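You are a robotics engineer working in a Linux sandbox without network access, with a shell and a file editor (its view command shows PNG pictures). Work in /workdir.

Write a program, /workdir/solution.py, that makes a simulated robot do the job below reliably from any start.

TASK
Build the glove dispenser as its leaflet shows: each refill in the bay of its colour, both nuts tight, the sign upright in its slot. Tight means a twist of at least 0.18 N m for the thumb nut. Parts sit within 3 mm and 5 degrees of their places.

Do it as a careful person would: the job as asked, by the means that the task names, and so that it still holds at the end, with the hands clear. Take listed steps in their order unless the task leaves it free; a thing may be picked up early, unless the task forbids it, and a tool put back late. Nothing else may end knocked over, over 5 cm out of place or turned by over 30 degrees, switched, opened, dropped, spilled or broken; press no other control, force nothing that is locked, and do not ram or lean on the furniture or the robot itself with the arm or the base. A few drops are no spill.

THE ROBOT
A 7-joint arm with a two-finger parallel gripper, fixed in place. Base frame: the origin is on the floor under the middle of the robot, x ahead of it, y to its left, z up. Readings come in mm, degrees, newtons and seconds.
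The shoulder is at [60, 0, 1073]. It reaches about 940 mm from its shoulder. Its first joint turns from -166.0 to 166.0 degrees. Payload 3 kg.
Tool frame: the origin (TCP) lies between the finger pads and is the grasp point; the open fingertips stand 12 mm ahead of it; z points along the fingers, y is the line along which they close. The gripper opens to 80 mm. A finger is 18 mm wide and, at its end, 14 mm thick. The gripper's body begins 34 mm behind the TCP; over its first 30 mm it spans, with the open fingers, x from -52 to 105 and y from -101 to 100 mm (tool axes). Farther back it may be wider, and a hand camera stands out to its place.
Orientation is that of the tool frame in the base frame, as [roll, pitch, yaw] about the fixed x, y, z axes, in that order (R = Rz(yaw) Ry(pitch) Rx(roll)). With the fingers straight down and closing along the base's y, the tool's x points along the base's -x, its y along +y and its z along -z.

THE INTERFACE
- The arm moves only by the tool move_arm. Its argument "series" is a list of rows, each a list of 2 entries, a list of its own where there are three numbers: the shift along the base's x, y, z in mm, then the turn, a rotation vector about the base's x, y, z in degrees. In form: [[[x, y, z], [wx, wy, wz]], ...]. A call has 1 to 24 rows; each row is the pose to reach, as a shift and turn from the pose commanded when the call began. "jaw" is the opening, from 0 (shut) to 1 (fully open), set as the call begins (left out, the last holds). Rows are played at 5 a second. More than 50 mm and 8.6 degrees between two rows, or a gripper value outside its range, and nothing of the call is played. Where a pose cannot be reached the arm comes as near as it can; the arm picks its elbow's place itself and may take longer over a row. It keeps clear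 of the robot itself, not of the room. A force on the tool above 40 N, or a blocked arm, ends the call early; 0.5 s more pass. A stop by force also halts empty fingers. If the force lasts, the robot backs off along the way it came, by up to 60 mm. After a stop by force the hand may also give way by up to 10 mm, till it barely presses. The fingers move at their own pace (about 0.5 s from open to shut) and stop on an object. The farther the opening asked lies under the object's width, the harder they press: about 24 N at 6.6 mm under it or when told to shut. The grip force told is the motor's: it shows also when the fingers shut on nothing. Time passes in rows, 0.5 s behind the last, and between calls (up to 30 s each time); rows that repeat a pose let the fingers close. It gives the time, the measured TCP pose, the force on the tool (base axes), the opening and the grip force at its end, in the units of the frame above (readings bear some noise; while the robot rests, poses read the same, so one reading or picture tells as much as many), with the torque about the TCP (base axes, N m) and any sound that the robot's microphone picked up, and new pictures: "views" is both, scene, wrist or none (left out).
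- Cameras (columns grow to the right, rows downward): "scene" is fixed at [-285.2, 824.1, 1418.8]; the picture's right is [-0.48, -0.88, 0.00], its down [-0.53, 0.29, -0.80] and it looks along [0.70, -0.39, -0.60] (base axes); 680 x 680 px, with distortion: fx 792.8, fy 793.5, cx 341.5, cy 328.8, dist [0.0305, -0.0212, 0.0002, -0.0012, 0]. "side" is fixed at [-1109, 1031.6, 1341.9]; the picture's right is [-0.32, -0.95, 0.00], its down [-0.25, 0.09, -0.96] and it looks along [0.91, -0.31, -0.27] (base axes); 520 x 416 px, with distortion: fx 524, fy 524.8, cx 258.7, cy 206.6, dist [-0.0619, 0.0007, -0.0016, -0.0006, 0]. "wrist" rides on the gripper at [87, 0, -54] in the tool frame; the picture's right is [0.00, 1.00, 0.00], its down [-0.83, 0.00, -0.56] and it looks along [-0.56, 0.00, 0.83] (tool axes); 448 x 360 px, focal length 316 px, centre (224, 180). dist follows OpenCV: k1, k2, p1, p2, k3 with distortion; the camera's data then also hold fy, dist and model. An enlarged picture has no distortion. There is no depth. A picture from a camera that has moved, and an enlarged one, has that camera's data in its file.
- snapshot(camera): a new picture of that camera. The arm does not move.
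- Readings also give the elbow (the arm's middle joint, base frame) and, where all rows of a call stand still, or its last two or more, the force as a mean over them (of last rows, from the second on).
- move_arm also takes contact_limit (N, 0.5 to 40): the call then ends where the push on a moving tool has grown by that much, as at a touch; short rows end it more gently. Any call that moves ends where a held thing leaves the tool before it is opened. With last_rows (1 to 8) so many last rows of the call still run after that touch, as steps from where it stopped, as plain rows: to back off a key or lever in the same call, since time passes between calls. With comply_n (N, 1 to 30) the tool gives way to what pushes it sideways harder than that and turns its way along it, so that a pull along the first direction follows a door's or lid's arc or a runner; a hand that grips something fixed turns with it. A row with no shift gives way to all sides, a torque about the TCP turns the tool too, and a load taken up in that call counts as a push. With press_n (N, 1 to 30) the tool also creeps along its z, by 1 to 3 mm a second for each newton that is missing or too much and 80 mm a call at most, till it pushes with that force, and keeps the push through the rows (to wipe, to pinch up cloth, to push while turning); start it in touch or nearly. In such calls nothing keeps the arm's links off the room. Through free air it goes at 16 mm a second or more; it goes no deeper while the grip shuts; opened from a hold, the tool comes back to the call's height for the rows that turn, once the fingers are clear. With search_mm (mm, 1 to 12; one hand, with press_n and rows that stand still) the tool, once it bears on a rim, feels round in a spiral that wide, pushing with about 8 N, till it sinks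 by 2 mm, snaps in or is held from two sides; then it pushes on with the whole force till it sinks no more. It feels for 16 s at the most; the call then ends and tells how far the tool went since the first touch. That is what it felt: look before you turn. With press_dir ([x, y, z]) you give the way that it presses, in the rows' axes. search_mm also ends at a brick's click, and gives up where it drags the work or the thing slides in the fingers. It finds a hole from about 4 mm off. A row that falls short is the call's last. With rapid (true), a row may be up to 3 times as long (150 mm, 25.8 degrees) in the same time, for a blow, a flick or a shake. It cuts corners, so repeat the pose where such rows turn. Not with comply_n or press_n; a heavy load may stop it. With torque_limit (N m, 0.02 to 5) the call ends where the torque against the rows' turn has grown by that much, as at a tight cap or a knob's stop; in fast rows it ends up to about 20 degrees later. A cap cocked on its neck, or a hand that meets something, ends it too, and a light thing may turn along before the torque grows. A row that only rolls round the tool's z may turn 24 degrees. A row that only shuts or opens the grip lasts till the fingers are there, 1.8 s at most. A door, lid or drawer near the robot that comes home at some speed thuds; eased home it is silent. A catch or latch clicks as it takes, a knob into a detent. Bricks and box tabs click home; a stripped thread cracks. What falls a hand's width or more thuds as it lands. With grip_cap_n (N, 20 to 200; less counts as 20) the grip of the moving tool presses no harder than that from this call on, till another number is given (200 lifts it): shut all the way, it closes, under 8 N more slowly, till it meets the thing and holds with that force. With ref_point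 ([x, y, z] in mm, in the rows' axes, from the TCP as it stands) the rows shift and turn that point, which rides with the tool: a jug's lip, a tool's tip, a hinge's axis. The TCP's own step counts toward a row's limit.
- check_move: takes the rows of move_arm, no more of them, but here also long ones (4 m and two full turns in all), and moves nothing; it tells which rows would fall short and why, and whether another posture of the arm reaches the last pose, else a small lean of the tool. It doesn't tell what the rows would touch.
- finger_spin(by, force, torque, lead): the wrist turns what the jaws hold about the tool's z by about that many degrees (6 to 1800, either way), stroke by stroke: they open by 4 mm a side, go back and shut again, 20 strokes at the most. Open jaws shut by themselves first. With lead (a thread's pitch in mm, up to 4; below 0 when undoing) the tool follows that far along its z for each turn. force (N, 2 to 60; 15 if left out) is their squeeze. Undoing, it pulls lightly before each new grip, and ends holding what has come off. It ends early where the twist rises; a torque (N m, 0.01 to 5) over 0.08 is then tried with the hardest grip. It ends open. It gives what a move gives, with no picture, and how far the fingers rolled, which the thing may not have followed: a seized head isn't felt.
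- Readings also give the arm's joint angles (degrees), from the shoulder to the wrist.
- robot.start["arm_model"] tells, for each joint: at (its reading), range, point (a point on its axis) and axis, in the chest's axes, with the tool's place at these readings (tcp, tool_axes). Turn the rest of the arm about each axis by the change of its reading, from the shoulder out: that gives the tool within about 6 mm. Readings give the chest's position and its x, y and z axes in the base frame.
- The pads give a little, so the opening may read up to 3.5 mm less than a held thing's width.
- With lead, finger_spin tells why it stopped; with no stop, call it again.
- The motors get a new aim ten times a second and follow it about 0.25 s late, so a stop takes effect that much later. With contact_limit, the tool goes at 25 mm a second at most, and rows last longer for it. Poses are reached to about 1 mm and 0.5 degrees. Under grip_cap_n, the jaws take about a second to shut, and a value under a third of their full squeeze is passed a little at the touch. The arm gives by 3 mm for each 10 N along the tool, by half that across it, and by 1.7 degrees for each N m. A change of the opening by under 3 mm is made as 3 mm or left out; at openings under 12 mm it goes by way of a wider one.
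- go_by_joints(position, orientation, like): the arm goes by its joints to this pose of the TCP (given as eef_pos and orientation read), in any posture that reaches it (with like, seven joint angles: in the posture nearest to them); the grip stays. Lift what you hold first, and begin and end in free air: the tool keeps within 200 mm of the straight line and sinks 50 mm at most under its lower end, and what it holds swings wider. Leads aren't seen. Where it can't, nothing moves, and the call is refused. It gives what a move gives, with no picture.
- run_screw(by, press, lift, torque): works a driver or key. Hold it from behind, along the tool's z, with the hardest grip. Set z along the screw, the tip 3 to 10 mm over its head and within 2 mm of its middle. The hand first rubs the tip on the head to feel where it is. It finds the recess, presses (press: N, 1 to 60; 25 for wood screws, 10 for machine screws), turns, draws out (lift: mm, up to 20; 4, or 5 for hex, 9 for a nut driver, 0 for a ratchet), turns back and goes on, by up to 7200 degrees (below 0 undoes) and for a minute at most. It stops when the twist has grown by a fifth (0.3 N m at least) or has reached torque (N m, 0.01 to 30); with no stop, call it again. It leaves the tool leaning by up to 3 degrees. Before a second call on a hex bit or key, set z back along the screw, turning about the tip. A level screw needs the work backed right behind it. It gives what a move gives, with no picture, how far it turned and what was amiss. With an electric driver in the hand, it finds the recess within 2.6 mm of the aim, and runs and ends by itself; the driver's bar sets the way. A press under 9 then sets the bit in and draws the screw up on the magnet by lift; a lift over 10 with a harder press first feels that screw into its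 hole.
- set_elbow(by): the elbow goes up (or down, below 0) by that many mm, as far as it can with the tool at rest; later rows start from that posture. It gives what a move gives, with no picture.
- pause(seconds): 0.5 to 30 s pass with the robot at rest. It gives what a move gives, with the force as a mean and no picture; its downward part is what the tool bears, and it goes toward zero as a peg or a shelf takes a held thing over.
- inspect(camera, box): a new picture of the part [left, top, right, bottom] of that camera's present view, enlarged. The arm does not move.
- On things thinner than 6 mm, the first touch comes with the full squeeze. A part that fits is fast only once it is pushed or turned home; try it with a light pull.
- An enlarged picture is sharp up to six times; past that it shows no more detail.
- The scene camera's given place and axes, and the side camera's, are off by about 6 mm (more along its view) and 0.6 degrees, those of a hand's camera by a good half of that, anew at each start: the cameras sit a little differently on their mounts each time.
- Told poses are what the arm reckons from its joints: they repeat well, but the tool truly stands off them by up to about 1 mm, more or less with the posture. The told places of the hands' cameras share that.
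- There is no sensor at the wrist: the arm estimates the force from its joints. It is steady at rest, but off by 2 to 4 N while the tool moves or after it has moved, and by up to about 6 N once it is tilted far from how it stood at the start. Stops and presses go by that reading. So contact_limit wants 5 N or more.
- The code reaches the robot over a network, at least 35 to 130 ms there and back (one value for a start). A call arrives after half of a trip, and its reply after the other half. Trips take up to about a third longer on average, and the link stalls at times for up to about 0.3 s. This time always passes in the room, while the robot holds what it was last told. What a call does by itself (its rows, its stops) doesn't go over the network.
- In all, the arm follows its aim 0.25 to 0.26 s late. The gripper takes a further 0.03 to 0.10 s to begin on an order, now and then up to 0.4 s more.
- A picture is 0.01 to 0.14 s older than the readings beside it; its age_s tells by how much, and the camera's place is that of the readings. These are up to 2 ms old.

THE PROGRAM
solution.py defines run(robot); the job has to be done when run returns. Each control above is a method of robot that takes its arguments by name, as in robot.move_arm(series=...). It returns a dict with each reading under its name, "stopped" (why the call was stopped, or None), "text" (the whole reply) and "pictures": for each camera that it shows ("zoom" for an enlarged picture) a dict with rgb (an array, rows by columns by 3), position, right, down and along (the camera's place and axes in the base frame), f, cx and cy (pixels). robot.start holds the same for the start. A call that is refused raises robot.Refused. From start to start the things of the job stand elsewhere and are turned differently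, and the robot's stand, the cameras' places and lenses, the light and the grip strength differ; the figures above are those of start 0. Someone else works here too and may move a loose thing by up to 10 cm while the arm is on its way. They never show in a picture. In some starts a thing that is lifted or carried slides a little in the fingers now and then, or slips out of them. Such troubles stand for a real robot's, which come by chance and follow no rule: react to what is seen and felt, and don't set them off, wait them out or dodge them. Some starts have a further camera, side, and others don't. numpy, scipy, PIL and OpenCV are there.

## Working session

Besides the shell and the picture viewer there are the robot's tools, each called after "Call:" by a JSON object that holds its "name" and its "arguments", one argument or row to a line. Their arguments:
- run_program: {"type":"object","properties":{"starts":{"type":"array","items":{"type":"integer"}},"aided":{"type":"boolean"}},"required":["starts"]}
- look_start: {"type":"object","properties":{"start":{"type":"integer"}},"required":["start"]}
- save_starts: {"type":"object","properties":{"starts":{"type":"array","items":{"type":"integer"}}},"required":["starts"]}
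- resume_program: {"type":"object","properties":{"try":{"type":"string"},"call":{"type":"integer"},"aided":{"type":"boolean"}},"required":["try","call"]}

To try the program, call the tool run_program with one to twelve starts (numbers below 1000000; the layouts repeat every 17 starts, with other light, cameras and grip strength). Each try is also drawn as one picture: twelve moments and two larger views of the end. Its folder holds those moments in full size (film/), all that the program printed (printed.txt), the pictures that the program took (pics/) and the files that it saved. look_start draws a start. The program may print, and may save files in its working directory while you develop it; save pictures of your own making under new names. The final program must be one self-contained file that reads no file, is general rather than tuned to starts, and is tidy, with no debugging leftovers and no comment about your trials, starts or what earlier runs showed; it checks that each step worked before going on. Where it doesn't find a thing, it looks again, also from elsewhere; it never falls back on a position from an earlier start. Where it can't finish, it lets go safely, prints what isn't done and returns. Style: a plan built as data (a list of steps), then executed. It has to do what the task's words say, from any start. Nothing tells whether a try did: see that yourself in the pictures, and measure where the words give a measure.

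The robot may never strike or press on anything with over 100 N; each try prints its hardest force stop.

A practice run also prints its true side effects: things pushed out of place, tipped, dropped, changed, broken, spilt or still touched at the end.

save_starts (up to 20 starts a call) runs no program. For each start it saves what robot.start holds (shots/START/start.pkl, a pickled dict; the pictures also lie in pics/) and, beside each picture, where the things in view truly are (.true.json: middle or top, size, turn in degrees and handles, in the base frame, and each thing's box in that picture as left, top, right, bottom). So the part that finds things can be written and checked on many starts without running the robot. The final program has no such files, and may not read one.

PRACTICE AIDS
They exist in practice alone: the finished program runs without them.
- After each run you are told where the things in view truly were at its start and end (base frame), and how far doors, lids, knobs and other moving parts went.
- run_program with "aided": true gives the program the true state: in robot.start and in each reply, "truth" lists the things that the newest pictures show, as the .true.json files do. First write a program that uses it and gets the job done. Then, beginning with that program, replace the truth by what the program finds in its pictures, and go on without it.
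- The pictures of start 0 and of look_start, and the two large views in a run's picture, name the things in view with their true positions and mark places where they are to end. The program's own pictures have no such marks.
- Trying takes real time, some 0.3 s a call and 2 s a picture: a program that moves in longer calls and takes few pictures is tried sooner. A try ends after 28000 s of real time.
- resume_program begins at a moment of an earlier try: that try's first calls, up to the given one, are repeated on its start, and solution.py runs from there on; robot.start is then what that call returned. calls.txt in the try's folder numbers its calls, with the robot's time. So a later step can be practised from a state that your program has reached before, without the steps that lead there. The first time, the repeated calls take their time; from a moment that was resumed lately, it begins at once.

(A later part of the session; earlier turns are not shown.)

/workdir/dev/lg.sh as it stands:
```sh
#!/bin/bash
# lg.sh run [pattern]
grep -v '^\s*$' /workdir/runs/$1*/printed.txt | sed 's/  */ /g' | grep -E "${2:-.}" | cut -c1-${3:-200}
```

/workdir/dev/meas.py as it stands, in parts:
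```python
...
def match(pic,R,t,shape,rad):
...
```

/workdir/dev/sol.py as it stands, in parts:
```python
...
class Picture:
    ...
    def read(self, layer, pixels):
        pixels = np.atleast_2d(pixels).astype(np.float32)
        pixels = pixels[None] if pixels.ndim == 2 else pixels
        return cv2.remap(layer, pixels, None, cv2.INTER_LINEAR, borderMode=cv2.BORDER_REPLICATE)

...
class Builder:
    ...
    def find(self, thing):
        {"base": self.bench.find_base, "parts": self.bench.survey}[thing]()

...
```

```bash
cd /workdir && python - <<'E'
import cv2,numpy as np
a=[cv2.imread(f'/workdir/runs/025_start9/fit{n}.jpg') for n in (107,109)]
cv2.imwrite('v/a.png',np.vstack(a))
E
for s in 11 12 13 14 15 18 19 20; do echo == $s;  dev/lg.sh 025_start$s "." 150 | awk '/> fit sign/,/built/' | awk '/> line_up/,/> let_go/' | grep -E "TRUE gloves|see_load|OFF|contact_limit|^!" | head -24; done
```

```text
== 11
 TRUE gloves sign [588.0, 374.0, 951.0] 38.0 0
 TRUE gloves sign [370.0, 612.0, 951.0] 132.0 0
 FIT92 see_load x5 sup 0.80 col 1.00 seen 0.52 moved [ 0.07 2.21 10.65 -1.99 0.2 0.07] at [373.12 608.33 961.68] yaw -138.43 pics [497, 498]
 TRUE gloves sign [368.0, 614.0, 816.0] 132.0 0
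 FIT94 see_load x1 sup 0.82 col 1.00 seen 0.56 moved [-0.06 2.2 -0.42 0.71 -0.1 0.07] at [373. 608.59 825.69] yaw -138.37 pics [501, 502]
 TRUE gloves sign [370.0, 613.0, 812.0] 132.0 3
 TRUE gloves sign [368.0, 615.0, 812.0] 131.0 3
 TRUE gloves sign [367.0, 617.0, 808.0] 131.0 7
 #510 t942 move_a 24 [[0.0, -0.0, -6.0], [0.0, 0.0, 0.0]] {'contact_limit': 12.0} -> [381.5, 599.7, 860.0] F[0.7, -1.8, 5.3] g4.1/22.1 q7 -71.9 ez 127
 TRUE gloves sign [369.0, 614.0, 808.0] 132.0 6
 #511 t945 move_a 17 [[-2.3, 2.6, -12.3], [-2.2, -2.0, 0.0]] {'contact_limit': 12.0} -> [383.4, 597.6, 859.9] F[-0.5, 0.9, -0.5] g4.1/22.1 q7 -71.7 ez
 FIT97 see_load x25 sup 0.86 col 1.00 seen 0.47 moved [ 0.35 -10.41 -3.62 -5.47 0.39 -0.11] at [367.96 612.41 812.92] yaw -138.52 pics [514]
 OFF [ 1.28 -4.24 14.38 -8.49 0.61 -0.01]
! insert: Trouble the sign does not go into its place
 TRUE gloves sign [367.0, 612.0, 946.0] 131.0 6
 TRUE gloves sign [370.0, 613.0, 946.0] 131.0 2
 FIT98 see_load x1 sup 0.84 col 1.00 seen 0.47 moved [ 0.09 2.53 1.04 1.19 -0.34 -0.08] at [370.57 611.52 952.52] yaw -138.84 pics [519, 520]
 TRUE gloves sign [366.0, 618.0, 820.0] 132.0 1
 FIT100 see_load x1 sup 0.86 col 1.00 seen 0.47 moved [ 0.35 0.29 1.87 -0.27 -0.2 -0.16] at [366.93 615.22 828.46] yaw -138.49 pics [523, 524]
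 TRUE gloves sign [372.0, 611.0, 819.0] 131.0 2
 TRUE gloves sign [372.0, 611.0, 813.0] 131.0 2
 TRUE gloves sign [371.0, 613.0, 809.0] 132.0 5
 #528 t969 move_a 24 [[0.0, -0.0, -6.0], [0.0, 0.0, 0.0]] {'contact_limit': 12.0} -> [384.3, 597.5, 861.9] F[1.3, -1.8, 4.9] g4.1/22.3 q7 -67.1 ez 127
 TRUE gloves sign [373.0, 611.0, 807.0] 132.0 6
== 12
 TRUE gloves sign [536.0, 334.0, 952.0] 52.0 0
 TRUE gloves sign [332.0, 488.0, 953.0] -155.0 0
 FIT95 see_load x1 sup 0.88 col 1.00 seen 0.67 moved [ 0.64 1.42 -0.1 0.34 0.01 -0.24] at [331.73 487.17 951.29] yaw -64.73 pics [497, 498]
 TRUE gloves sign [330.0, 484.0, 829.0] -154.0 0
 FIT97 see_load x1 sup 0.98 col 1.00 seen 0.66 moved [ 0.19 0.81 2.93 -0.6 0.11 -0.04] at [331.05 483.78 830.54] yaw -64.78 pics [501, 502]
 TRUE gloves sign [329.0, 485.0, 824.0] -154.0 2
 TRUE gloves sign [330.0, 485.0, 819.0] -154.0 2
 TRUE gloves sign [329.0, 485.0, 813.0] -154.0 3
 #507 t863 move_a 24 [[-0.0, -0.0, -6.0], [0.0, 0.0, 0.0]] {'contact_limit': 12.0} -> [342.6, 491.1, 865.8] F[-1.1, -0.4, 0.6] g3.9/38.3 q7 -149.4 ez 
 TRUE gloves sign [328.0, 484.0, 800.0] -155.0 0
 #508 t867 move_a 17 [[-3.5, -1.7, -12.2], [1.3, -2.7, 0.0]] {'contact_limit': 12.0} -> [339.2, 489.0, 854.0] F[0.9, 0.5, 0.5] g3.9/38.0 q7 -147.1 ez 
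 OFF [ 0.02 -0.4 3.08 0.11 0.15 -0.31]
 OFF [ 0.02 -0.4 3.08 0.11 0.15 -0.31]
 #509 t869 move_a 5 [[-0.0, -0.0, -6.1], [0.0, 0.0, 0.0]] {'contact_limit': 10} -> [339.0, 489.6, 853.3] F[0.3, -0.8, 1.2] g3.9/37.7 q7 -146.9 ez 1335
 FIT100 see_load x1 sup 0.95 col 1.00 seen 0.62 moved [ 0.09 0.67 0.05 -0.24 0.12 -0.03] at [330. 484.07 801.55] yaw -64.80 pics [511]
 OFF [-0.43 0.26 2.45 -0.23 0.18 -0.34]
== 13
 TRUE gloves sign [734.0, 312.0, 953.0] 49.0 0
 TRUE gloves sign [496.0, 518.0, 953.0] 130.0 0
 FIT102 see_load x1 sup 0.95 col 0.98 seen 0.64 moved [ 0.8 -0.07 2.59 -0.08 -0.07 -0.33] at [496.6 516.2 954.46] yaw -140.23 pics [537, 538]
 TRUE gloves sign [497.0, 518.0, 825.0] 131.0 1
 FIT104 see_load x1 sup 0.95 col 0.99 seen 0.63 moved [ 0.08 0.1 0.77 -0.15 0.03 0.01] at [497.69 516.46 827.02] yaw -139.62 pics [542, 543]
 TRUE gloves sign [499.0, 518.0, 824.0] 130.0 2
 TRUE gloves sign [499.0, 518.0, 818.0] 130.0 2
 TRUE gloves sign [497.0, 517.0, 818.0] 130.0 2
 TRUE gloves sign [498.0, 518.0, 813.0] 130.0 3
 #553 t904 move_a 24 [[0.0, -0.0, -6.0], [0.0, 0.0, 0.0]] {'contact_limit': 12.0} -> [510.3, 504.5, 865.1] F[-0.2, 1.6, 0.0] g4.0/24.5 q7 -79.5 ez 127
 TRUE gloves sign [497.0, 519.0, 800.0] 130.0 0
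 #554 t908 move_a 17 [[-2.4, 2.9, -12.1], [-2.3, -1.9, 0.0]] {'contact_limit': 12.0} -> [507.4, 507.3, 853.0] F[0.2, -1.3, -0.4] g4.0/24.9 q7 -76.1 ez
 OFF [-0.02 0.11 3.11 0.14 -0.19 -0.18]
 OFF [-0.02 0.11 3.11 0.14 -0.19 -0.18]
 #555 t910 move_a 5 [[-0.0, -0.0, -6.1], [0.0, 0.0, 0.0]] {'contact_limit': 10} -> [507.8, 508.1, 852.7] F[0.5, -1.5, 0.8] g4.0/25.6 q7 -76.1 ez 1270 
 FIT107 see_load x1 sup 0.95 col 0.94 seen 0.59 moved [ 0.15 0.71 -0.08 -0.12 -0.04 -0.07] at [498.77 516.78 801.65] yaw -140.19 pics [557]
 OFF [-0.6 0.38 2.86 -0.08 -0.33 -0.25]
== 14
 TRUE gloves sign [682.0, 343.0, 952.0] 52.0 0
 TRUE gloves sign [468.0, 590.0, 953.0] 141.0 0
 FIT94 see_load x1 sup 0.99 col 0.86 seen 0.65 moved [ 0.49 -0.07 -0.03 0.02 -0.07 -0.14] at [466.6 591.09 951.61] yaw -128.94 pics [500, 501]
 TRUE gloves sign [467.0, 589.0, 828.0] 141.0 0
 FIT96 see_load x1 sup 1.00 col 0.92 seen 0.65 moved [-0.28 -0.21 0.52 -0.04 0.01 0.12] at [465.55 590.34 827.62] yaw -128.83 pics [504, 505]
 TRUE gloves sign [467.0, 587.0, 827.0] 141.0 3
 TRUE gloves sign [468.0, 587.0, 821.0] 141.0 3
 TRUE gloves sign [468.0, 588.0, 815.0] 141.0 3
 #514 t899 move_a 24 [[-0.0, 0.0, -6.0], [0.0, 0.0, 0.0]] {'contact_limit': 12.0} -> [479.3, 578.6, 868.3] F[-0.4, 2.1, -2.6] g4.0/38.1 q7 -78.5 ez 12
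 TRUE gloves sign [467.0, 589.0, 803.0] 141.0 1
 #515 t903 move_a 17 [[-3.1, 2.5, -12.0], [-1.9, -2.3, -0.0]] {'contact_limit': 12.0} -> [476.7, 580.3, 856.4] F[-0.8, -1.4, -1.1] g4.0/38.3 q7 -76.1 
 OFF [ 0.22 0.14 2.9 -0.28 0.01 0.07]
 OFF [ 0.22 0.14 2.9 -0.28 0.01 0.07]
 TRUE gloves sign [466.0, 589.0, 800.0] 141.0 0
 #516 t904 move_a 4 [[-0.0, -0.0, -5.9], [0.0, 0.0, 0.0]] {'contact_limit': 10} -> [476.3, 581.4, 853.4] F[-1.9, -0.6, 5.3] g4.0/38.1 q7 -75.7 ez 1235
 FIT99 see_load x1 sup 0.99 col 0.90 seen 0.62 moved [ 0.22 0.37 -0.23 0.07 -0.12 -0.09] at [465.4 589.76 799.05] yaw -129.02 pics [518]
 OFF [-0.19 -0.21 -0.4 0.08 -0.11 -0.12]
== 15
 TRUE gloves sign [717.0, 257.0, 953.0] 55.0 0
 TRUE gloves sign [467.0, 529.0, 954.0] 24.0 0
 FIT95 see_load x1 sup 0.94 col 1.00 seen 0.64 moved [-0.99 -1.24 -2.43 0.47 0.11 0.46] at [467.34 527.52 949.9 ] yaw 114.96 pics [614, 615]
 TRUE gloves sign [466.0, 529.0, 831.0] 23.0 1
 FIT97 see_load x1 sup 0.97 col 1.00 seen 0.64 moved [-0.19 -0.13 0.23 -0.06 0.05 0.04] at [466.36 527.58 828.27] yaw 113.91 pics [618, 619]
 TRUE gloves sign [464.0, 529.0, 830.0] 24.0 3
 TRUE gloves sign [465.0, 529.0, 824.0] 24.0 3
 TRUE gloves sign [464.0, 528.0, 818.0] 24.0 3
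 #626 t1035 move_a 24 [[-0.0, -0.0, -6.0], [0.0, 0.0, 0.0]] {'contact_limit': 12.0} -> [448.0, 520.8, 870.1] F[1.6, -0.2, 1.4] g4.0/27.8 q7 37.5 ez 13
 TRUE gloves sign [466.0, 529.0, 805.0] 24.0 1
 #627 t1039 move_a 17 [[3.7, 1.6, -12.0], [-1.2, 2.7, -0.0]] {'contact_limit': 12.0} -> [451.7, 522.7, 858.1] F[0.6, 0.3, 1.2] g4.0/28.3 q7 35.4 ez 12
 OFF [ 0.07 0.01 2.22 0.1 -0.06 0.37]
 OFF [ 0.07 0.01 2.22 0.1 -0.06 0.37]
 TRUE gloves sign [466.0, 529.0, 801.0] 24.0 1
 #628 t1040 move_a 4 [[-0.0, -0.0, -5.2], [0.0, 0.0, 0.0]] {'contact_limit': 10} -> [451.7, 522.8, 853.7] F[0.0, -0.1, 2.4] g4.0/27.6 q7 35.6 ez 1287 
 FIT100 see_load x1 sup 0.96 col 1.00 seen 0.57 moved [-0. 0.57 -0.18 -0.23 -0.04 -0.05] at [465.62 527.73 797.62] yaw 114.56 pics [630]
 OFF [-0.04 0.58 -2.36 -0.13 -0. 0.32]
== 18
 TRUE gloves sign [534.0, 467.0, 954.0] 39.0 0
 TRUE gloves sign [213.0, 677.0, 953.0] 45.0 1
 FIT96 see_load x1 sup 0.96 col 1.00 seen 0.61 moved [-1.21 -1.15 -2.41 0.56 -0.08 0.54] at [215.47 674.96 949.28] yaw 135.14 pics [602, 603]
 TRUE gloves sign [213.0, 677.0, 830.0] 44.0 1
 FIT98 see_load x1 sup 1.00 col 1.00 seen 0.61 moved [-0.17 0.18 0.19 0.06 0.07 0.01] at [215.51 675.33 826.82] yaw 134.74 pics [606, 607]
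 TRUE gloves sign [211.0, 677.0, 830.0] 44.0 3
 TRUE gloves sign [211.0, 677.0, 824.0] 44.0 3
 TRUE gloves sign [211.0, 676.0, 818.0] 44.0 4
 #622 t1099 move_a 24 [[-0.0, 0.0, -6.0], [0.0, 0.0, 0.0]] {'contact_limit': 12.0} -> [199.1, 662.8, 870.4] F[0.3, 0.3, 0.8] g4.0/32.4 q7 43.1 ez 1283
 TRUE gloves sign [212.0, 678.0, 806.0] 44.0 1
 #623 t1103 move_a 17 [[2.9, 2.9, -11.9], [-2.1, 2.1, 0.0]] {'contact_limit': 12.0} -> [201.3, 665.1, 859.2] F[-0.2, -1.5, 0.8] g4.0/32.3 q7 40.9 ez 1
 OFF [ 0.47 1.22 3.24 -0.03 0.04 0.22]
 OFF [ 0.47 1.22 3.24 -0.03 0.04 0.22]
 TRUE gloves sign [212.0, 678.0, 801.0] 44.0 1
 #624 t1105 move_a 5 [[-0.0, -0.0, -6.2], [0.0, 0.0, 0.0]] {'contact_limit': 10} -> [201.7, 666.0, 854.3] F[0.6, 1.2, 5.7] g4.0/31.5 q7 41.0 ez 1269 
 FIT101 see_load x1 sup 0.96 col 1.00 seen 0.57 moved [-0.02 -0.84 0.13 -0.65 -0.08 -0.07] at [214.54 676.61 797.74] yaw 134.87 pics [626]
 OFF [ 0.8 -0.64 -1.5 -0.78 -0.05 0.15]
== 19
 TRUE gloves sign [739.0, 335.0, 952.0] 54.0 0
 TRUE gloves sign [477.0, 498.0, 952.0] 134.0 0
 FIT95 see_load x1 sup 0.91 col 0.98 seen 0.67 moved [-0.64 1. 0.33 0.01 -0.11 0.26] at [478.69 497.73 951.65] yaw -135.74 pics [536, 537]
 TRUE gloves sign [477.0, 499.0, 827.0] 134.0 0
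 FIT97 see_load x1 sup 0.90 col 0.91 seen 0.66 moved [-0.06 0.21 1.12 -0.33 0.01 -0.02] at [477.94 498.66 827.65] yaw -135.76 pics [541, 542]
 TRUE gloves sign [478.0, 497.0, 825.0] 134.0 2
 TRUE gloves sign [478.0, 497.0, 820.0] 134.0 2
 TRUE gloves sign [477.0, 498.0, 814.0] 134.0 3
 #546 t938 move_a 24 [[0.0, -0.0, -6.0], [0.0, 0.0, 0.0]] {'contact_limit': 12.0} -> [488.1, 486.7, 866.6] F[-1.5, -1.9, 1.1] g4.1/36.2 q7 -86.5 ez 12
 TRUE gloves sign [476.0, 499.0, 801.0] 134.0 0
 #547 t942 move_a 17 [[-2.7, 2.8, -12.1], [-2.2, -2.1, -0.0]] {'contact_limit': 12.0} -> [485.6, 489.8, 854.8] F[0.2, -2.4, -0.6] g4.1/35.8 q7 -83.1 e
 OFF [-0.1 -0.19 3.59 -0.16 -0.12 -0.03]
 OFF [-0.1 -0.19 3.59 -0.16 -0.12 -0.03]
 #548 t944 move_a 5 [[-0.0, -0.0, -6.6], [0.0, 0.0, 0.0]] {'contact_limit': 10} -> [485.6, 490.0, 853.1] F[-1.7, -1.9, 3.4] g4.1/36.3 q7 -83.1 ez 1291
 FIT100 see_load x1 sup 0.96 col 0.90 seen 0.61 moved [ 0.07 0.83 0.09 0.23 -0.12 -0.05] at [478.13 498.65 800.11] yaw -135.81 pics [550]
 OFF [-0.15 0.49 1.98 0.06 -0.24 0.02]
== 20
 TRUE gloves sign [703.0, 330.0, 956.0] 40.0 0
 TRUE gloves sign [364.0, 565.0, 955.0] 65.0 0
 FIT98 see_load x1 sup 0.93 col 1.00 seen 0.67 moved [ 0.58 2.64 0.34 0.42 0. -0.23] at [364.24 566.78 951.79] yaw 155.17 pics [519, 520]
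 TRUE gloves sign [366.0, 567.0, 830.0] 65.0 0
 FIT100 see_load x1 sup 0.98 col 1.00 seen 0.68 moved [ 0.08 1.02 -1.2 0.98 -0.18 -0.04] at [366.05 567.5 825.32] yaw 154.63 pics [523, 524]
 TRUE gloves sign [366.0, 567.0, 830.0] 65.0 4
 TRUE gloves sign [366.0, 567.0, 825.0] 65.0 4
 TRUE gloves sign [365.0, 566.0, 819.0] 65.0 4
 #530 t951 move_a 24 [[-0.0, 0.0, -6.0], [0.0, 0.0, 0.0]] {'contact_limit': 12.0} -> [359.9, 553.9, 869.6] F[-1.3, -0.1, 0.3] g4.1/21.8 q7 4.4 ez 1312
 TRUE gloves sign [366.0, 568.0, 806.0] 65.0 1
 #531 t955 move_a 17 [[1.7, 3.7, -12.1], [-2.7, 1.3, 0.0]] {'contact_limit': 12.0} -> [361.3, 558.2, 857.4] F[-1.5, -2.1, 0.4] g4.1/21.8 q7 4.6 ez 130
 OFF [ 0.09 0.3 2.95 0.32 0.21 -0.06]
 OFF [ 0.09 0.3 2.95 0.32 0.21 -0.06]
 TRUE gloves sign [366.0, 568.0, 801.0] 65.0 1
 #532 t956 move_a 4 [[-0.0, -0.0, -5.9], [0.0, 0.0, 0.0]] {'contact_limit': 10} -> [361.0, 557.8, 851.8] F[-0.1, -0.9, 1.3] g4.1/22.4 q7 4.8 ez 1298 
 FIT103 see_load x1 sup 0.99 col 1.00 seen 0.62 moved [ 0.05 -0.46 0.75 -0.27 0.07 0.04] at [365.71 569.19 796.9 ] yaw 154.97 pics [534]
 OFF [ 0.23 0.03 -1.94 -0.25 0.28 -0.02]
```

View /workdir/v/a.png

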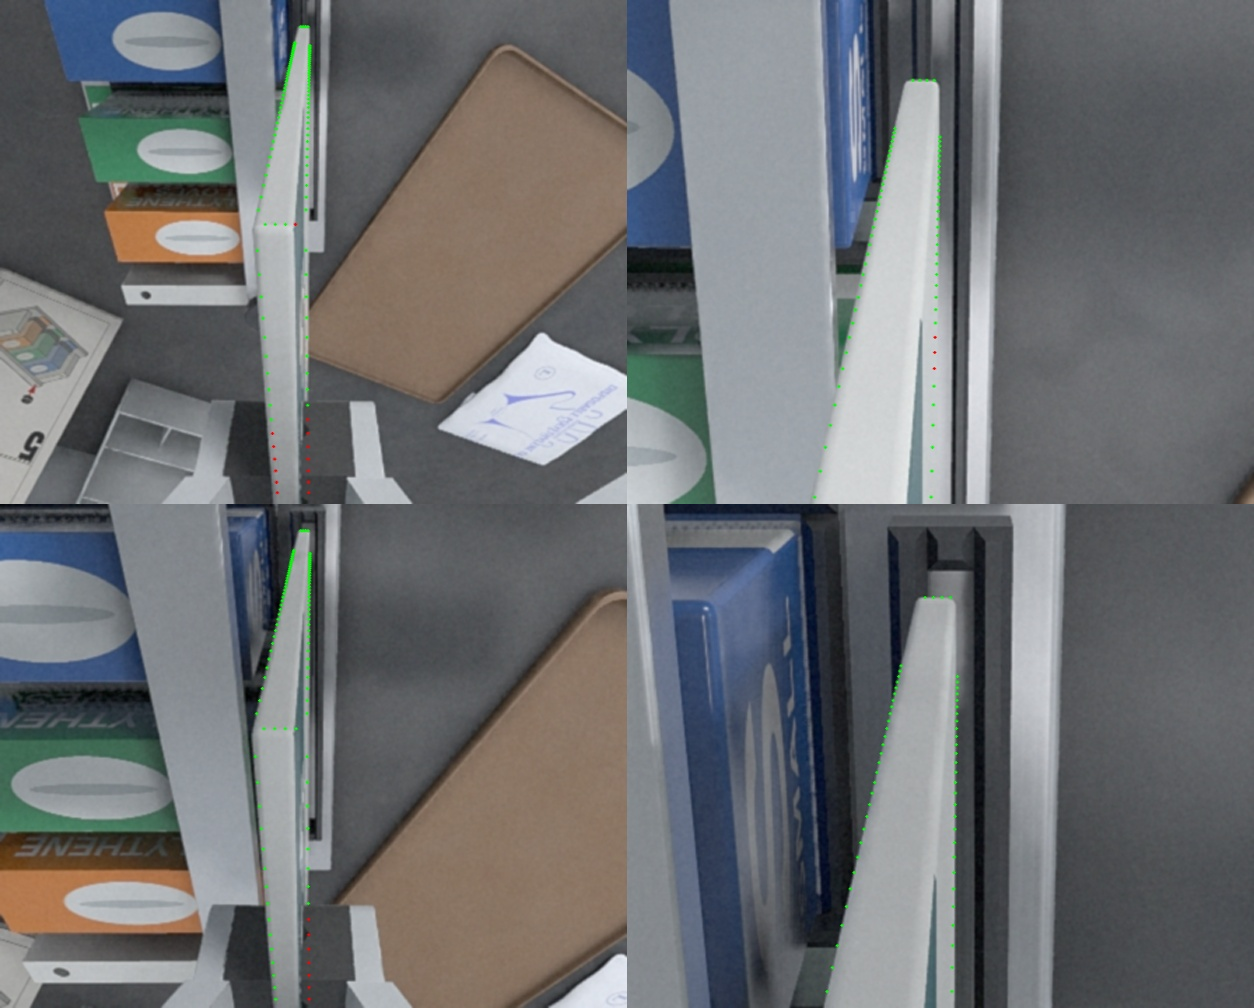

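```bash
cd /workdir && cat > dev/slides.py <<'E'
import sys,re,glob,numpy as np
for b in sys.argv[1:]:
  for d in sorted(glob.glob(f'/workdir/runs/{b}_*'),key=lambda s:int(s.split('start')[-1])):
    L=open(d+'/printed.txt').read().splitlines(); cur=''; phase=''; g=''
    for l in L:
        if l.startswith('> fit '): cur=l[6:]
        if l.startswith('> '): phase=l[2:].split()[0]
        if l.startswith(' GRASP'): g=re.sub(r'\s+',' ',l[l.find('grip'):l.find('posture')])
        m=re.match(r' FIT(\d+) (\w+) x(\d+) sup (\S+) col (\S+) seen (\S+) moved \[(.*?)\]',l)
        if m and m[2]=='see_load' and phase in('line_up','centre_camera') and cur!='sign':
            mv=np.array(m[7].split(),float)
            if np.linalg.norm(mv[1:3])>3 or abs(mv[3])>1.5: print(d.split('/')[-1],cur,'F'+m[1],'x'+m[3],m[4],np.round(mv,1).tolist(),g)
E
python dev/slides.py 022 024 025
```

```text
022_start1 keeper bar F53 x1 0.81 [0.2, -0.6, -1.9, 1.7, 0.1, 0.0] grip [ 0. 50. 9.] pitch 0 
022_start3 blue refill F23 x1 0.75 [0.5, 1.1, -6.5, 0.1, 0.2, 0.1] grip [ 0. -0. 31.5] pitch 0 
022_start4 thumb nut F78 x45 0.72 [0.6, -0.4, 1.2, -3.9, 0.2, 0.0] grip [-0. 0. 9.5] pitch 0 
022_start4 thumb nut F94 x45 0.64 [-1.3, 1.1, -5.5, -15.4, 0.2, 0.0] grip [-0. 0. 9.5] pitch 0 
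022_start6 keeper bar F55 x1 0.73 [0.3, 1.7, -5.8, 5.0, 0.0, -0.2] grip [ 0. 50. 9.] pitch 0 
022_start6 keeper bar F57 x1 0.99 [-0.1, -1.4, 6.7, -5.5, 0.0, 0.2] grip [ 0. 50. 9.] pitch 0 
022_start6 thumb nut F80 x45 0.60 [-0.2, -0.9, -1.0, -2.6, 0.2, -0.0] grip [-0. 0. 9.5] pitch 0 
022_start8 blue refill F23 x1 0.99 [-0.3, 1.8, -2.4, 3.6, 0.2, 0.1] grip [-0. 28. 33.83] pitch 14 
022_start8 keeper bar F55 x1 0.85 [0.1, 0.1, 3.3, -1.7, -0.0, -0.0] grip [ 0. 50. 9.] pitch 0 
024_start10 keeper bar F58 x1 0.91 [0.1, 0.2, -2.3, 1.6, 0.0, -0.1] grip [ 0. 50. 9.] pitch 0 
024_start12 left thumb nut F68 x4 0.91 [-0.2, 0.9, -3.6, -0.5, -0.1, 0.0] grip [-0. 0. 9.5] pitch 0 
025_start11 left cheek F3 x1 0.98 [-0.1, -3.1, 0.1, 0.1, 0.3, 0.0] grip [-0. 0. 25.5] pitch 0 
025_start11 right cheek F14 x1 0.94 [0.1, -3.5, -0.0, -0.1, 0.1, 0.0] grip [-0. 0. 25.5] pitch 0 
025_start11 blue refill F24 x1 0.81 [-0.1, -3.4, -4.4, 0.8, 0.2, 0.0] grip [-0. 0. 32.67] pitch 7 
025_start11 green refill F34 x1 0.94 [0.1, -3.3, -1.0, 0.6, 0.3, 0.0] grip [ 0. -0. 31.5] pitch 0 
025_start12 orange refill F44 x1 0.94 [-0.3, 1.0, -4.0, -0.0, -0.0, 0.1] grip [ 0. -0. 31.5] pitch 0 
025_start12 left thumb nut F65 x2 0.91 [0.1, 1.3, -3.0, 1.5, -0.0, 0.0] grip [-0. 0. 9.5] pitch 0 
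025_start13 green refill F34 x1 0.83 [-0.8, 0.7, 0.5, -2.0, -0.3, 0.2] grip [ 0. 0. 32.83] pitch 8 
025_start14 blue refill F24 x4 0.92 [2.0, -1.2, -6.1, -0.8, 0.2, -0.3] grip [-0. -0. 33.83] pitch 14 
025_start14 orange refill F46 x1 0.99 [1.8, 0.1, -2.3, 3.9, -0.0, -0.5] grip [ 0. 28. 31.5] pitch 0 
025_start14 keeper bar F56 x1 0.97 [0.3, -0.3, -1.8, 3.4, 0.0, -0.2] grip [ 0. 50. 9.] pitch 0 
025_start15 orange refill F51 x1 0.92 [0.1, 0.2, -6.5, 0.1, 0.2, 0.1] grip [ 0. -0. 31.5] pitch 0 
025_start18 keeper bar F55 x2 0.83 [-0.6, -0.4, -8.0, 5.2, -0.1, 0.4] grip [ 0. 50. 9.] pitch 0 
025_start18 keeper bar F57 x1 0.93 [0.2, -1.3, 9.1, -5.7, 0.1, -0.1] grip [ 0. 50. 9.] pitch 0 
025_start21 left thumb nut F64 x1 0.85 [0.0, -3.4, -0.2, 0.3, -0.0, -0.0] grip [-0. 0. 9.5] pitch 0 
```

```bash
cd /workdir && dev/lg.sh 025_start11 "." 200 | awk '/> calibrate/,/> fit right cheek/' | grep -vE "pause|TEXT" | head -90;  for s in 9 11 12 13 14 15 16 18 19 20 21 22; do dev/lg.sh 025_start$s 'MOUNT|CENTRE|FIT0 ' 150; done
```

```text
> calibrate
 TRUE refill tray [90.0, 687.0, 725.0] -48.0 0
 #3 t4 move_a 8 [[25.9, 226.1, -90.7], [0.7, 4.1, -19.0]] {'jaw': 1.0} -> [234.0, 566.8, 921.5] F[-0.3, -1.2, 0.0] g79.9/0.0 q7 89.1 ez 1347 
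 SPOT (0.97, np.float64(0.78), array([318.95, 565.05, 730.91]), -47.76)
 #7 t11 move_a 13 [[31.4, -116.1, -10.5], [6.9, -16.1, 83.8]] {'jaw': 1.0} -> [265.4, 450.4, 912.0] F[0.5, -0.3, 0.6] g79.9/0.1 q7 1.5 ez 1384 
 SPOT (0.9, np.float64(0.81), array([313.6 , 564.44, 730.8 ]), -47.79)
 TRUE glove dispenser leaflet [685.0, 614.0, 853.0] -44.0 0
 TRUE desk organiser [440.0, 925.0, 776.0] -45.0 0
 #10 t15 move_a 6 [[48.9, 118.0, 39.1], [-32.8, 14.9, 0.5]] {'jaw': 1.0} -> [313.9, 568.0, 950.8] F[1.0, -2.0, -0.8] g79.9/0.1 q7 2.8 ez 1283 
 SPOT (0.92, np.float64(0.88), array([312.96, 563.48, 730.83]), -47.9)
 #13 t21 move_a 12 [[45.6, -37.2, -7.4], [16.7, 4.5, 79.5]] {'jaw': 1.0} -> [360.1, 531.1, 943.5] F[-0.4, 1.5, 0.3] g79.9/0.0 q7 -71.2 ez 1342 
 SPOT (0.93, np.float64(0.95), array([314.22, 558.46, 730.36]), -47.89)
 #16 t27 move_a 13 [[-25.6, 50.4, 5.2], [1.1, -7.4, 84.7]] {'jaw': 1.0} -> [335.1, 582.0, 948.4] F[-0.8, -1.8, 0.3] g79.9/0.1 q7 -147.0 ez 1339 
 SPOT (0.96, np.float64(0.94), array([319.91, 558.57, 730.55]), -47.82)
 FIT0 calibrate x5 sup 1.00 col 0.50 seen 0.50 moved [-0.66 0.26 -1.63 0. -0. -0. ] at [334.43 581.01 949.8 ] yaw 50.60 pics [21, 22]
 MOUNT [-3.91 0.57 -0.55 0.2 -0.06 -0.21] BASE [316.97 561.56 730.93] -47.669153534021376
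> survey
 #23 t36 move_a 20 [[-332.5, 3.9, 110.2], [0.1, 1.1, -135.1]] {'jaw': 1.0} -> [2.2, 585.4, 1059.2] F[1.8, 0.3, 0.0] g79.9/0.0 q7 5.5 ez 1351 
 #26 t43 move_a 9 [[302.0, -49.7, -0.6], [-0.2, -0.2, -30.2]] {'jaw': 1.0} -> [304.4, 535.2, 1058.1] F[1.1, -1.2, -0.7] g79.9/0.0 q7 2.4 ez 1353 
 TRUE pen [815.0, 299.0, 725.0] -39.0 0
 TRUE glue stick [864.0, 409.0, 768.0] -25.0 0
 TRUE pen [833.0, 324.0, 725.0] -49.0 0
 #30 t50 move_a 9 [[236.0, -194.5, 0.3], [0.2, 0.1, -30.2]] {'jaw': 1.0} -> [540.3, 341.3, 1058.3] F[-1.0, -1.0, -0.4] g79.9/0.1 q7 0.0 ez 1352 
 #34 t57 move_a 19 [[-468.2, 302.2, 0.1], [0.4, 0.1, 130.2]] {'jaw': 1.0} -> [71.5, 643.1, 1058.6] F[2.4, 0.7, 0.0] g79.9/0.0 q7 -61.4 ez 1339 
 #37 t61 move_a 10 [[321.8, -92.0, 0.1], [0.0, 0.0, -30.0]] {'jaw': 1.0} -> [393.4, 551.0, 1058.3] F[1.2, 0.9, -0.8] g79.9/0.0 q7 -64.4 ez 1341 
 #40 t66 move_a 10 [[231.5, -241.7, 0.2], [-0.4, -0.1, -30.3]] {'jaw': 1.0} -> [625.1, 309.8, 1058.9] F[0.5, 0.3, -1.1] g79.9/0.1 q7 -66.6 ez 1342 
 PARTS [('cheek', [4.5, 662.6, 759.9]), ('cheek', [58.0, 603.0, 760.0]), ('blue refill', [103.2, 786.4, 759.1]), ('green refill', [147.5, 738.1, 758.0]), ('orange refill', [191.5, 688.2, 758.9]), ('ke
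> fit left cheek
> survey
 PARTS [('cheek', [4.5, 662.6, 759.9]), ('cheek', [58.0, 603.0, 760.0]), ('blue refill', [103.2, 786.4, 759.1]), ('green refill', [147.5, 738.1, 758.0]), ('orange refill', [191.5, 688.2, 758.9]), ('ke
 GRASP cheek cost 0.17 gap 36.0 grip [-0. 0. 25.5] pitch 0 posture [136.91 52.51] [ 135.06 -148.29]
 GRASP cheek cost 0.17 gap 36.0 grip [-0. 0. 25.5] pitch 0 posture [198.17 48.17] [ 135.06 -148.29]
> take cheek
> surround cheek
 GRASP cheek cost 0.17 gap 36.0 grip [-0. 0. 25.5] pitch 0 posture [136.91 52.51] [ 135.06 -148.29]
 #43 t72 move_a 20 [[-620.5, 352.7, -167.9], [14.4, -4.2, -62.6]] {'jaw': 1.0} -> [4.0, 662.7, 890.8] F[0.7, -0.5, -0.6] g79.9/0.0 q7 60.4 ez 1293 
 #44 t73 move_a 3 [[0.5, -0.1, -45.4], [-0.2, -0.3, 0.3]] {'jaw': 1.0} -> [4.8, 662.6, 845.4] F[0.8, -0.3, 0.2] g79.9/0.0 q7 61.2 ez 1273 
 FIT1 see_loose x1 sup 0.99 col 1.00 seen 1.00 moved [ 0.25 -0.29 -0.5 -0.56 0.14 -0.3 ] at [ 4.53 663. 759.41] yaw 131.98 pics [46]
 GRASP cheek cost 0.17 gap 36.0 grip [-0. 0. 25.5] pitch 0 posture [136.47 52.8 ] [ 135.06 -148.29]
 #47 t76 move_a 3 [[-0.3, 0.4, -29.7], [0.2, 0.2, -0.5]] {'jaw': 0.45} -> [4.5, 662.7, 816.1] F[1.0, -0.3, 0.3] g35.9/0.0 q7 62.2 ez 1258 
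 FIT2 see_loose x1 sup 0.98 col 1.00 seen 1.00 moved [ 0.02 -0.03 0.09 -0.06 -0.02 -0.02] at [ 4.54 663.04 759.51] yaw 131.96 pics [49]
 #50 t78 move_a 2 [[0.0, 0.0, 0.0], [0.1, 0.1, -0.0]] -> [5.2, 662.8, 816.1] F[0.2, -0.7, -0.5] g35.9/0.1 q7 62.0 ez 1259 
 #51 t79 move_a 2 [[-0.4, 0.1, -0.0], [0.0, 0.0, 0.0]] -> [3.9, 662.6, 816.3] F[0.7, -0.6, -0.9] g35.9/0.0 q7 62.1 ez 1259 
 #52 t80 move_a 2 [[0.4, 0.3, -0.0], [0.0, 0.0, 0.0]] -> [4.0, 662.6, 816.3] F[0.8, -0.6, -0.9] g35.9/0.1 q7 62.1 ez 1259 
 #53 t81 move_a 2 [[0.3, 0.3, -0.0], [0.0, 0.0, 0.0]] -> [5.0, 664.0, 816.2] F[0.5, -0.9, -0.7] g35.9/0.1 q7 61.9 ez 1258 
 #54 t82 move_a 2 [[-0.3, -0.6, -0.0], [0.0, 0.0, 0.0]] -> [5.3, 662.7, 816.2] F[0.6, 0.0, -0.6] g35.9/0.1 q7 62.0 ez 1259 
 #55 t83 move_a 2 [[-0.5, 0.2, -0.0], [0.0, 0.0, 0.0]] -> [4.3, 662.9, 816.3] F[1.0, -0.3, -0.7] g35.9/0.1 q7 62.1 ez 1259 
 #56 t85 move_a 7 [[-0.0, -0.0, -31.3], [0.0, 0.0, 0.0]] {'contact_limit': 7} -> [4.1, 662.8, 784.6] F[1.0, 0.2, 0.6] g35.9/0.1 q7 62.6 ez 1241 
 #57 t86 move_a 2 [[0.0, 0.0, 0.0], [0.0, 0.0, 0.0]] {'jaw': 0.0} -> [4.1, 662.8, 784.8] F[0.8, 0.0, 0.9] g18.1/22.3 q7 62.6 ez 1241 
 TRUE side cheek [6.0, 664.0, 786.0] -48.0 0
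 #58 t88 move_a 5 [[0.0, 0.0, 25.0], [0.0, 0.0, 0.0]] -> [4.4, 663.2, 809.9] F[0.8, -0.4, -2.5] g18.1/22.3 q7 62.1 ez 1255 
> line_up
 TRUE side cheek [6.0, 665.0, 921.0] -48.0 0
 #59 t90 move_a 6 [[0.0, 0.0, 135.8], [0.0, 0.0, 0.0]] -> [4.5, 663.2, 945.7] F[0.3, 0.1, -1.3] g18.1/22.4 q7 59.5 ez 1312 
 TRUE side cheek [203.0, 635.0, 921.0] 111.0 0
 #60 t95 move_a 23 [[200.7, -27.4, 0.0], [0.1, -0.2, 158.7]] -> [205.0, 635.9, 945.2] F[-1.6, -0.6, -0.9] g18.1/21.9 q7 -108.0 ez 1307 
 TRUE side cheek [231.0, 631.0, 921.0] 132.0 0
 #61 t96 move_a 4 [[27.4, -3.7, 0.0], [0.0, 0.0, 21.6]] -> [232.7, 631.7, 945.4] F[-0.5, -1.2, -0.7] g18.1/22.3 q7 -130.3 ez 1301 
 FIT3 see_load x1 sup 0.98 col 1.00 seen 0.63 moved [-0.11 -3.1 0.12 0.09 0.26 0.05] at [230.1 629.51 920.12] yaw -47.85 pics [63]
> centre_camera
 CENTRE (np.float64(0.003227862984180624),)
 FIT4 see_load x1 sup 0.99 col 1.00 seen 0.63 moved [ 0.02 -0.1 -0.14 0.01 0.04 0.03] at [230.04 629.43 919.98] yaw -47.82 pics [65, 66]
 FIT5 refit_base x1 sup 0.94 col 0.87 seen 0.38 moved [-0.14 0.08 0.07 -0.02 -0. 0.01] at [316.93 561.72 730.99] yaw -47.66 pics [65, 66]
 TRUE side cheek [226.0, 627.0, 878.0] 133.0 0
 #67 t101 move_a 3 [[-5.0, -3.8, -43.5], [-0.3, -0.0, 0.2]] -> [227.3, 628.4, 901.7] F[1.1, 0.0, -0.9] g18.1/22.0 q7 -128.5 ez 1287 
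 FIT6 see_load x1 sup 0.96 col 1.00 seen 0.61 moved [ 0.16 -0.07 0.11 -0.05 -0.04 -0.02] at [224.74 625.62 876.71] yaw -47.34 pics [69, 70]
 FIT7 refit_base x1 sup 0.96 col 0.96 seen 0.34 moved [ 0.07 0.07 -0.18 -0.01 0.02 -0.02] at [317.03 561.72 730.82] yaw -47.67 pics [69, 70]
 FIT8 refine_base x1 sup 1.00 col 1.00 seen 0.13 moved [ 0. 0. 0.06 -0. 0. -0. ] at [317.03 561.72 730.87] yaw -47.68 pics [70]
> insert
 TRUE side cheek [245.0, 644.0, 874.0] 132.0 0
 #71 t104 move_a 3 [[19.0, 16.5, -3.3], [0.2, 0.0, -0.3]] -> [246.6, 644.7, 898.7] F[0.1, -0.7, -0.4] g18.1/22.2 q7 -129.7 ez 1272 
 TRUE side cheek [245.0, 644.0, 869.0] 132.0 0
 #72 t105 move_a 2 [[-0.0, -0.0, -5.1], [0.0, 0.0, 0.0]] -> [246.5, 645.0, 893.2] F[0.0, -0.2, 0.6] g18.1/22.3 q7 -129.5 ez 1270 
 TRUE side cheek [245.0, 644.0, 861.0] 132.0 0
 #73 t107 move_a 5 [[-0.0, -0.0, -9.0], [0.0, 0.0, 0.0]] {'contact_limit': 10} -> [246.9, 644.9, 884.7] F[0.0, 0.0, 0.6] g18.1/22.1 q7 -129.2 ez 1266 
 OFF [ 0.29 0.4 92.04 0.17 0.12 -0.16]
 TRUE side cheek [245.0, 643.0, 775.0] 132.0 0
 #74 t112 move_a 22 [[-0.0, -0.0, -86.0], [0.0, 0.0, 0.0]] {'contact_limit': 10} -> [245.9, 644.4, 798.6] F[0.1, 0.2, 1.5] g18.1/21.9 q7 -126.5 ez 1224 
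 OFF [ 0.04 -0.65 5.94 0.17 0.12 -0.16]
 TRUE side cheek [245.0, 644.0, 769.0] 132.0 0
 #75 t114 move_a 6 [[-0.0, -0.0, -8.9], [0.0, 0.0, 0.0]] {'contact_limit': 10} -> [246.4, 644.7, 792.6] F[0.2, -2.0, 7.6] g18.1/22.5 q7 -126.3 ez 1220 
 FIT9 see_load x45 sup 0.74 col 1.00 seen 0.61 moved [-0.02 0.22 0.31 -0.54 -0.1 -0.06] at [244.08 642.44 767.7 ] yaw -47.80 pics [77]
 OFF [ 0.17 0.4 0.25 -0.27 0.12 -0.12]
> let_go
 #78 t117 move_a 2 [[0.0, 0.0, 1.5], [0.0, 0.0, 0.0]] -> [246.7, 645.1, 792.6] F[0.4, -2.2, 6.4] g18.1/21.8 q7 -126.3 ez 1219 
 #79 t119 move_a 2 [[0.0, 0.0, 0.0], [0.0, 0.0, 0.0]] {'jaw': 0.21} -> [246.7, 645.1, 792.6] F[0.3, -0.9, 1.8] g18.1/21.7 q7 -126.3 ez 1219 
 #80 t120 move_a 2 [[0.0, 0.0, 0.0], [0.0, 0.0, 0.0]] {'jaw': 0.28} -> [246.7, 645.2, 792.7] F[0.3, -0.7, 1.8] g21.8/0.1 q7 -126.3 ez 1219 
 #81 t121 move_a 5 [[0.0, 0.0, 40.0], [0.0, 0.0, 0.0]] -> [246.2, 644.8, 831.1] F[0.5, -0.2, -1.7] g21.8/0.0 q7 -127.3 ez 1241 
> check_seat cheek
 #82 t122 move_a 3 [[0.0, 0.0, 59.8], [0.0, 0.0, 0.0]] -> [246.4, 644.7, 891.2] F[0.1, 0.1, -0.8] g21.8/0.1 q7 -129.2 ez 1269 
 FIT0 calibrate x5 sup 0.71 col 0.50 seen 0.50 moved [ 0.53 -0.15 0.14 -0. 0. 0. ] at [370.14 393.96 959.11] yaw 37.60 pics [22, 23]
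 MOUNT [ 4.12 0.02 7.22 0.4 0.19 -0.44] BASE [339.62 370.91 732.64] 72.62572655531763
 CENTRE (np.float64(1.3485616119692168),)
 FIT0 calibrate x5 sup 1.00 col 0.50 seen 0.50 moved [-0.66 0.26 -1.63 0. -0. -0. ] at [334.43 581.01 949.8 ] yaw 50.60 pics [21, 22]
 MOUNT [-3.91 0.57 -0.55 0.2 -0.06 -0.21] BASE [316.97 561.56 730.93] -47.669153534021376
 CENTRE (np.float64(0.003227862984180624),)
 FIT0 calibrate x5 sup 1.00 col 0.50 seen 0.50 moved [ 1.28 0.52 -0.27 0. 0. -0. ] at [317.93 583.79 947.6 ] yaw 51.90 pics [21, 22]
 MOUNT [ 1.72 -0.35 -3.25 0.22 0.22 0.09] BASE [297.62 553.14 731.08] -154.43945178353223
 CENTRE (np.float64(-1.43257413029596),)
 FIT0 calibrate x5 sup 1.00 col 0.50 seen 0.50 moved [-0. 0.46 -1.55 -0. -0. 0. ] at [472.03 484.39 951.49] yaw 35.70 pics [22, 23]
 MOUNT [ 2.07 2.25 2.29 0.14 0.28 -0.07] BASE [441.91 467.96 730.97] -49.45686066875279
 CENTRE (np.float64(0.1266141040612876),)
 FIT0 calibrate x5 sup 1.00 col 0.50 seen 0.50 moved [ 1.46 -1.1 0.06 0. 0. -0. ] at [445.56 555.66 949.52] yaw 40.80 pics [22, 23]
 MOUNT [ 0.72 1.52 0.29 -0.12 0.14 0.4 ] BASE [420.38 532.65 731.31] -38.87261014426646
 CENTRE (np.float64(-1.001576096579966),)
 FIT0 calibrate x5 sup 1.00 col 0.50 seen 0.50 moved [-0.45 1.08 -1.1 -0. -0. 0. ] at [522.65 473.5 954.64] yaw 31.80 pics [22, 23]
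 MOUNT [-3.72 -2.65 3.63 -0.06 0.11 -0.49] BASE [497.76 461.46 731.34] 24.086736789090892
 CENTRE (np.float64(0.4227803394674663),)
 FIT0 calibrate x5 sup 0.83 col 0.50 seen 0.50 moved [ 0.89 -0.67 -0.03 0. 0. -0. ] at [583.94 388.14 951.96] yaw 22.30 pics [26, 27]
 MOUNT [ 0.87 0.57 2.04 -0.05 -0.28 -0. ] BASE [553.71 376.1 731.69] -47.63622445831605
 FIT0 calibrate x5 sup 1.00 col 0.50 seen 0.50 moved [-0.71 0.69 -1.94 -0. -0. 0. ] at [288.52 644.43 961.58] yaw 56.70 pics [21, 22]
 MOUNT [-2.86 -3.53 11.19 -0.23 0.03 0.09] BASE [267.51 625.06 730.99] 44.74363223512771
 CENTRE (np.float64(1.423013069293041),)
 FIT0 calibrate x5 sup 1.00 col 0.50 seen 0.50 moved [ 1.31 0.89 -0.59 -0. 0. 0. ] at [449.02 465.94 947.22] yaw 36.20 pics [21, 22]
 MOUNT [-0.49 -0.6 -3.64 0.11 0.03 0.01] BASE [423.77 445.67 730.78] -45.45336093966899
 CENTRE (np.float64(0.17031173593963161),)
 FIT0 calibrate x5 sup 0.80 col 0.50 seen 0.50 moved [ 0.54 -1.43 -1.06 0. -0. 0. ] at [456.57 561.95 948.17] yaw 40.10 pics [22, 23]
 MOUNT [ 1.76 -0.03 -2.01 -0.06 -0.04 0.18] BASE [434.08 538.9 731. ] 64.85564817509272
 CENTRE (np.float64(0.7296765976261227),)
 FIT0 calibrate x5 sup 1.00 col 0.50 seen 0.50 moved [-0.52 -0.98 -1.42 -0. -0. 0. ] at [488.51 546.76 954.13] yaw 37.50 pics [22, 23]
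 MOUNT [ 3.5 -4.56 0.52 0.19 0.1 0.22] BASE [465.46 521.47 731.18] -137.80049124897795
 CENTRE (np.float64(1.2633788299761695),)
 FIT0 calibrate x5 sup 1.00 col 0.50 seen 0.50 moved [ 0.24 -1.39 -1.55 0. -0. -0. ] at [516.86 532.15 953.36] yaw 35.00 pics [21, 22]
 MOUNT [ 0.02 0.85 3.54 0.22 -0.05 0.14] BASE [492.61 514.42 730.98] -124.41102616002667
 CENTRE (np.float64(0.1524341822697212),)
```

```bash
cd /workdir && cat runs/025_start9/pics/$(ls runs/025_start9/pics | grep zoom.json | tail -1); echo; head -5 runs/025_start9/calls.txt; grep -n "snapshot\|inspect" runs/025_start9/calls.txt | head -5; ls runs/025_start9/pics | head -12; dev/lg.sh 025_start9 "FIT[0-3] " 300
```

```text
{"position": [250.4, 342.9, 964.5], "right": [-0.9525, 0.3045, -0.0061], "down": [0.2919, 0.9182, 0.268], "along": [0.0872, 0.2534, -0.9635], "f": 795.9, "cx": 240.4, "cy": 448.1, "age_s": 0.021}
1 1.0 s move_arm
2 1.1 s snapshot
3 3.3 s move_arm
4 4.4 s pause
5 4.5 s snapshot
2:2 1.1 s snapshot
5:5 4.5 s snapshot
8:8 9.7 s snapshot
12:12 15.0 s snapshot
16:16 21.7 s snapshot
000_scene.json
000_scene.png
000_side.json
000_side.png
000_wrist.json
000_wrist.png
002_scene.json
002_scene.png
005_wrist.json
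005_wrist.png
009_wrist.json
009_wrist.png
 FIT0 calibrate x5 sup 0.71 col 0.50 seen 0.50 moved [ 0.53 -0.15 0.14 -0. 0. 0. ] at [370.14 393.96 959.11] yaw 37.60 pics [22, 23]
 FIT1 see_loose x1 sup 1.00 col 1.00 seen 1.00 moved [ 0.65 -0.33 0.33 -0.04 0.05 -0.14] at [ 92.99 542.48 761.57] yaw 134.15 pics [60]
 FIT2 see_loose x1 sup 1.00 col 1.00 seen 0.95 moved [ 0.03 0.08 -0.12 0.04 0.02 0.03] at [ 92.91 542.45 761.45] yaw 134.18 pics [63]
 FIT3 see_load x1 sup 0.98 col 1.00 seen 0.61 moved [ 1.34 0.34 0.09 -0.07 0.02 -0.1 ] at [318.26 264.62 922.44] yaw 72.50 pics [74]
```

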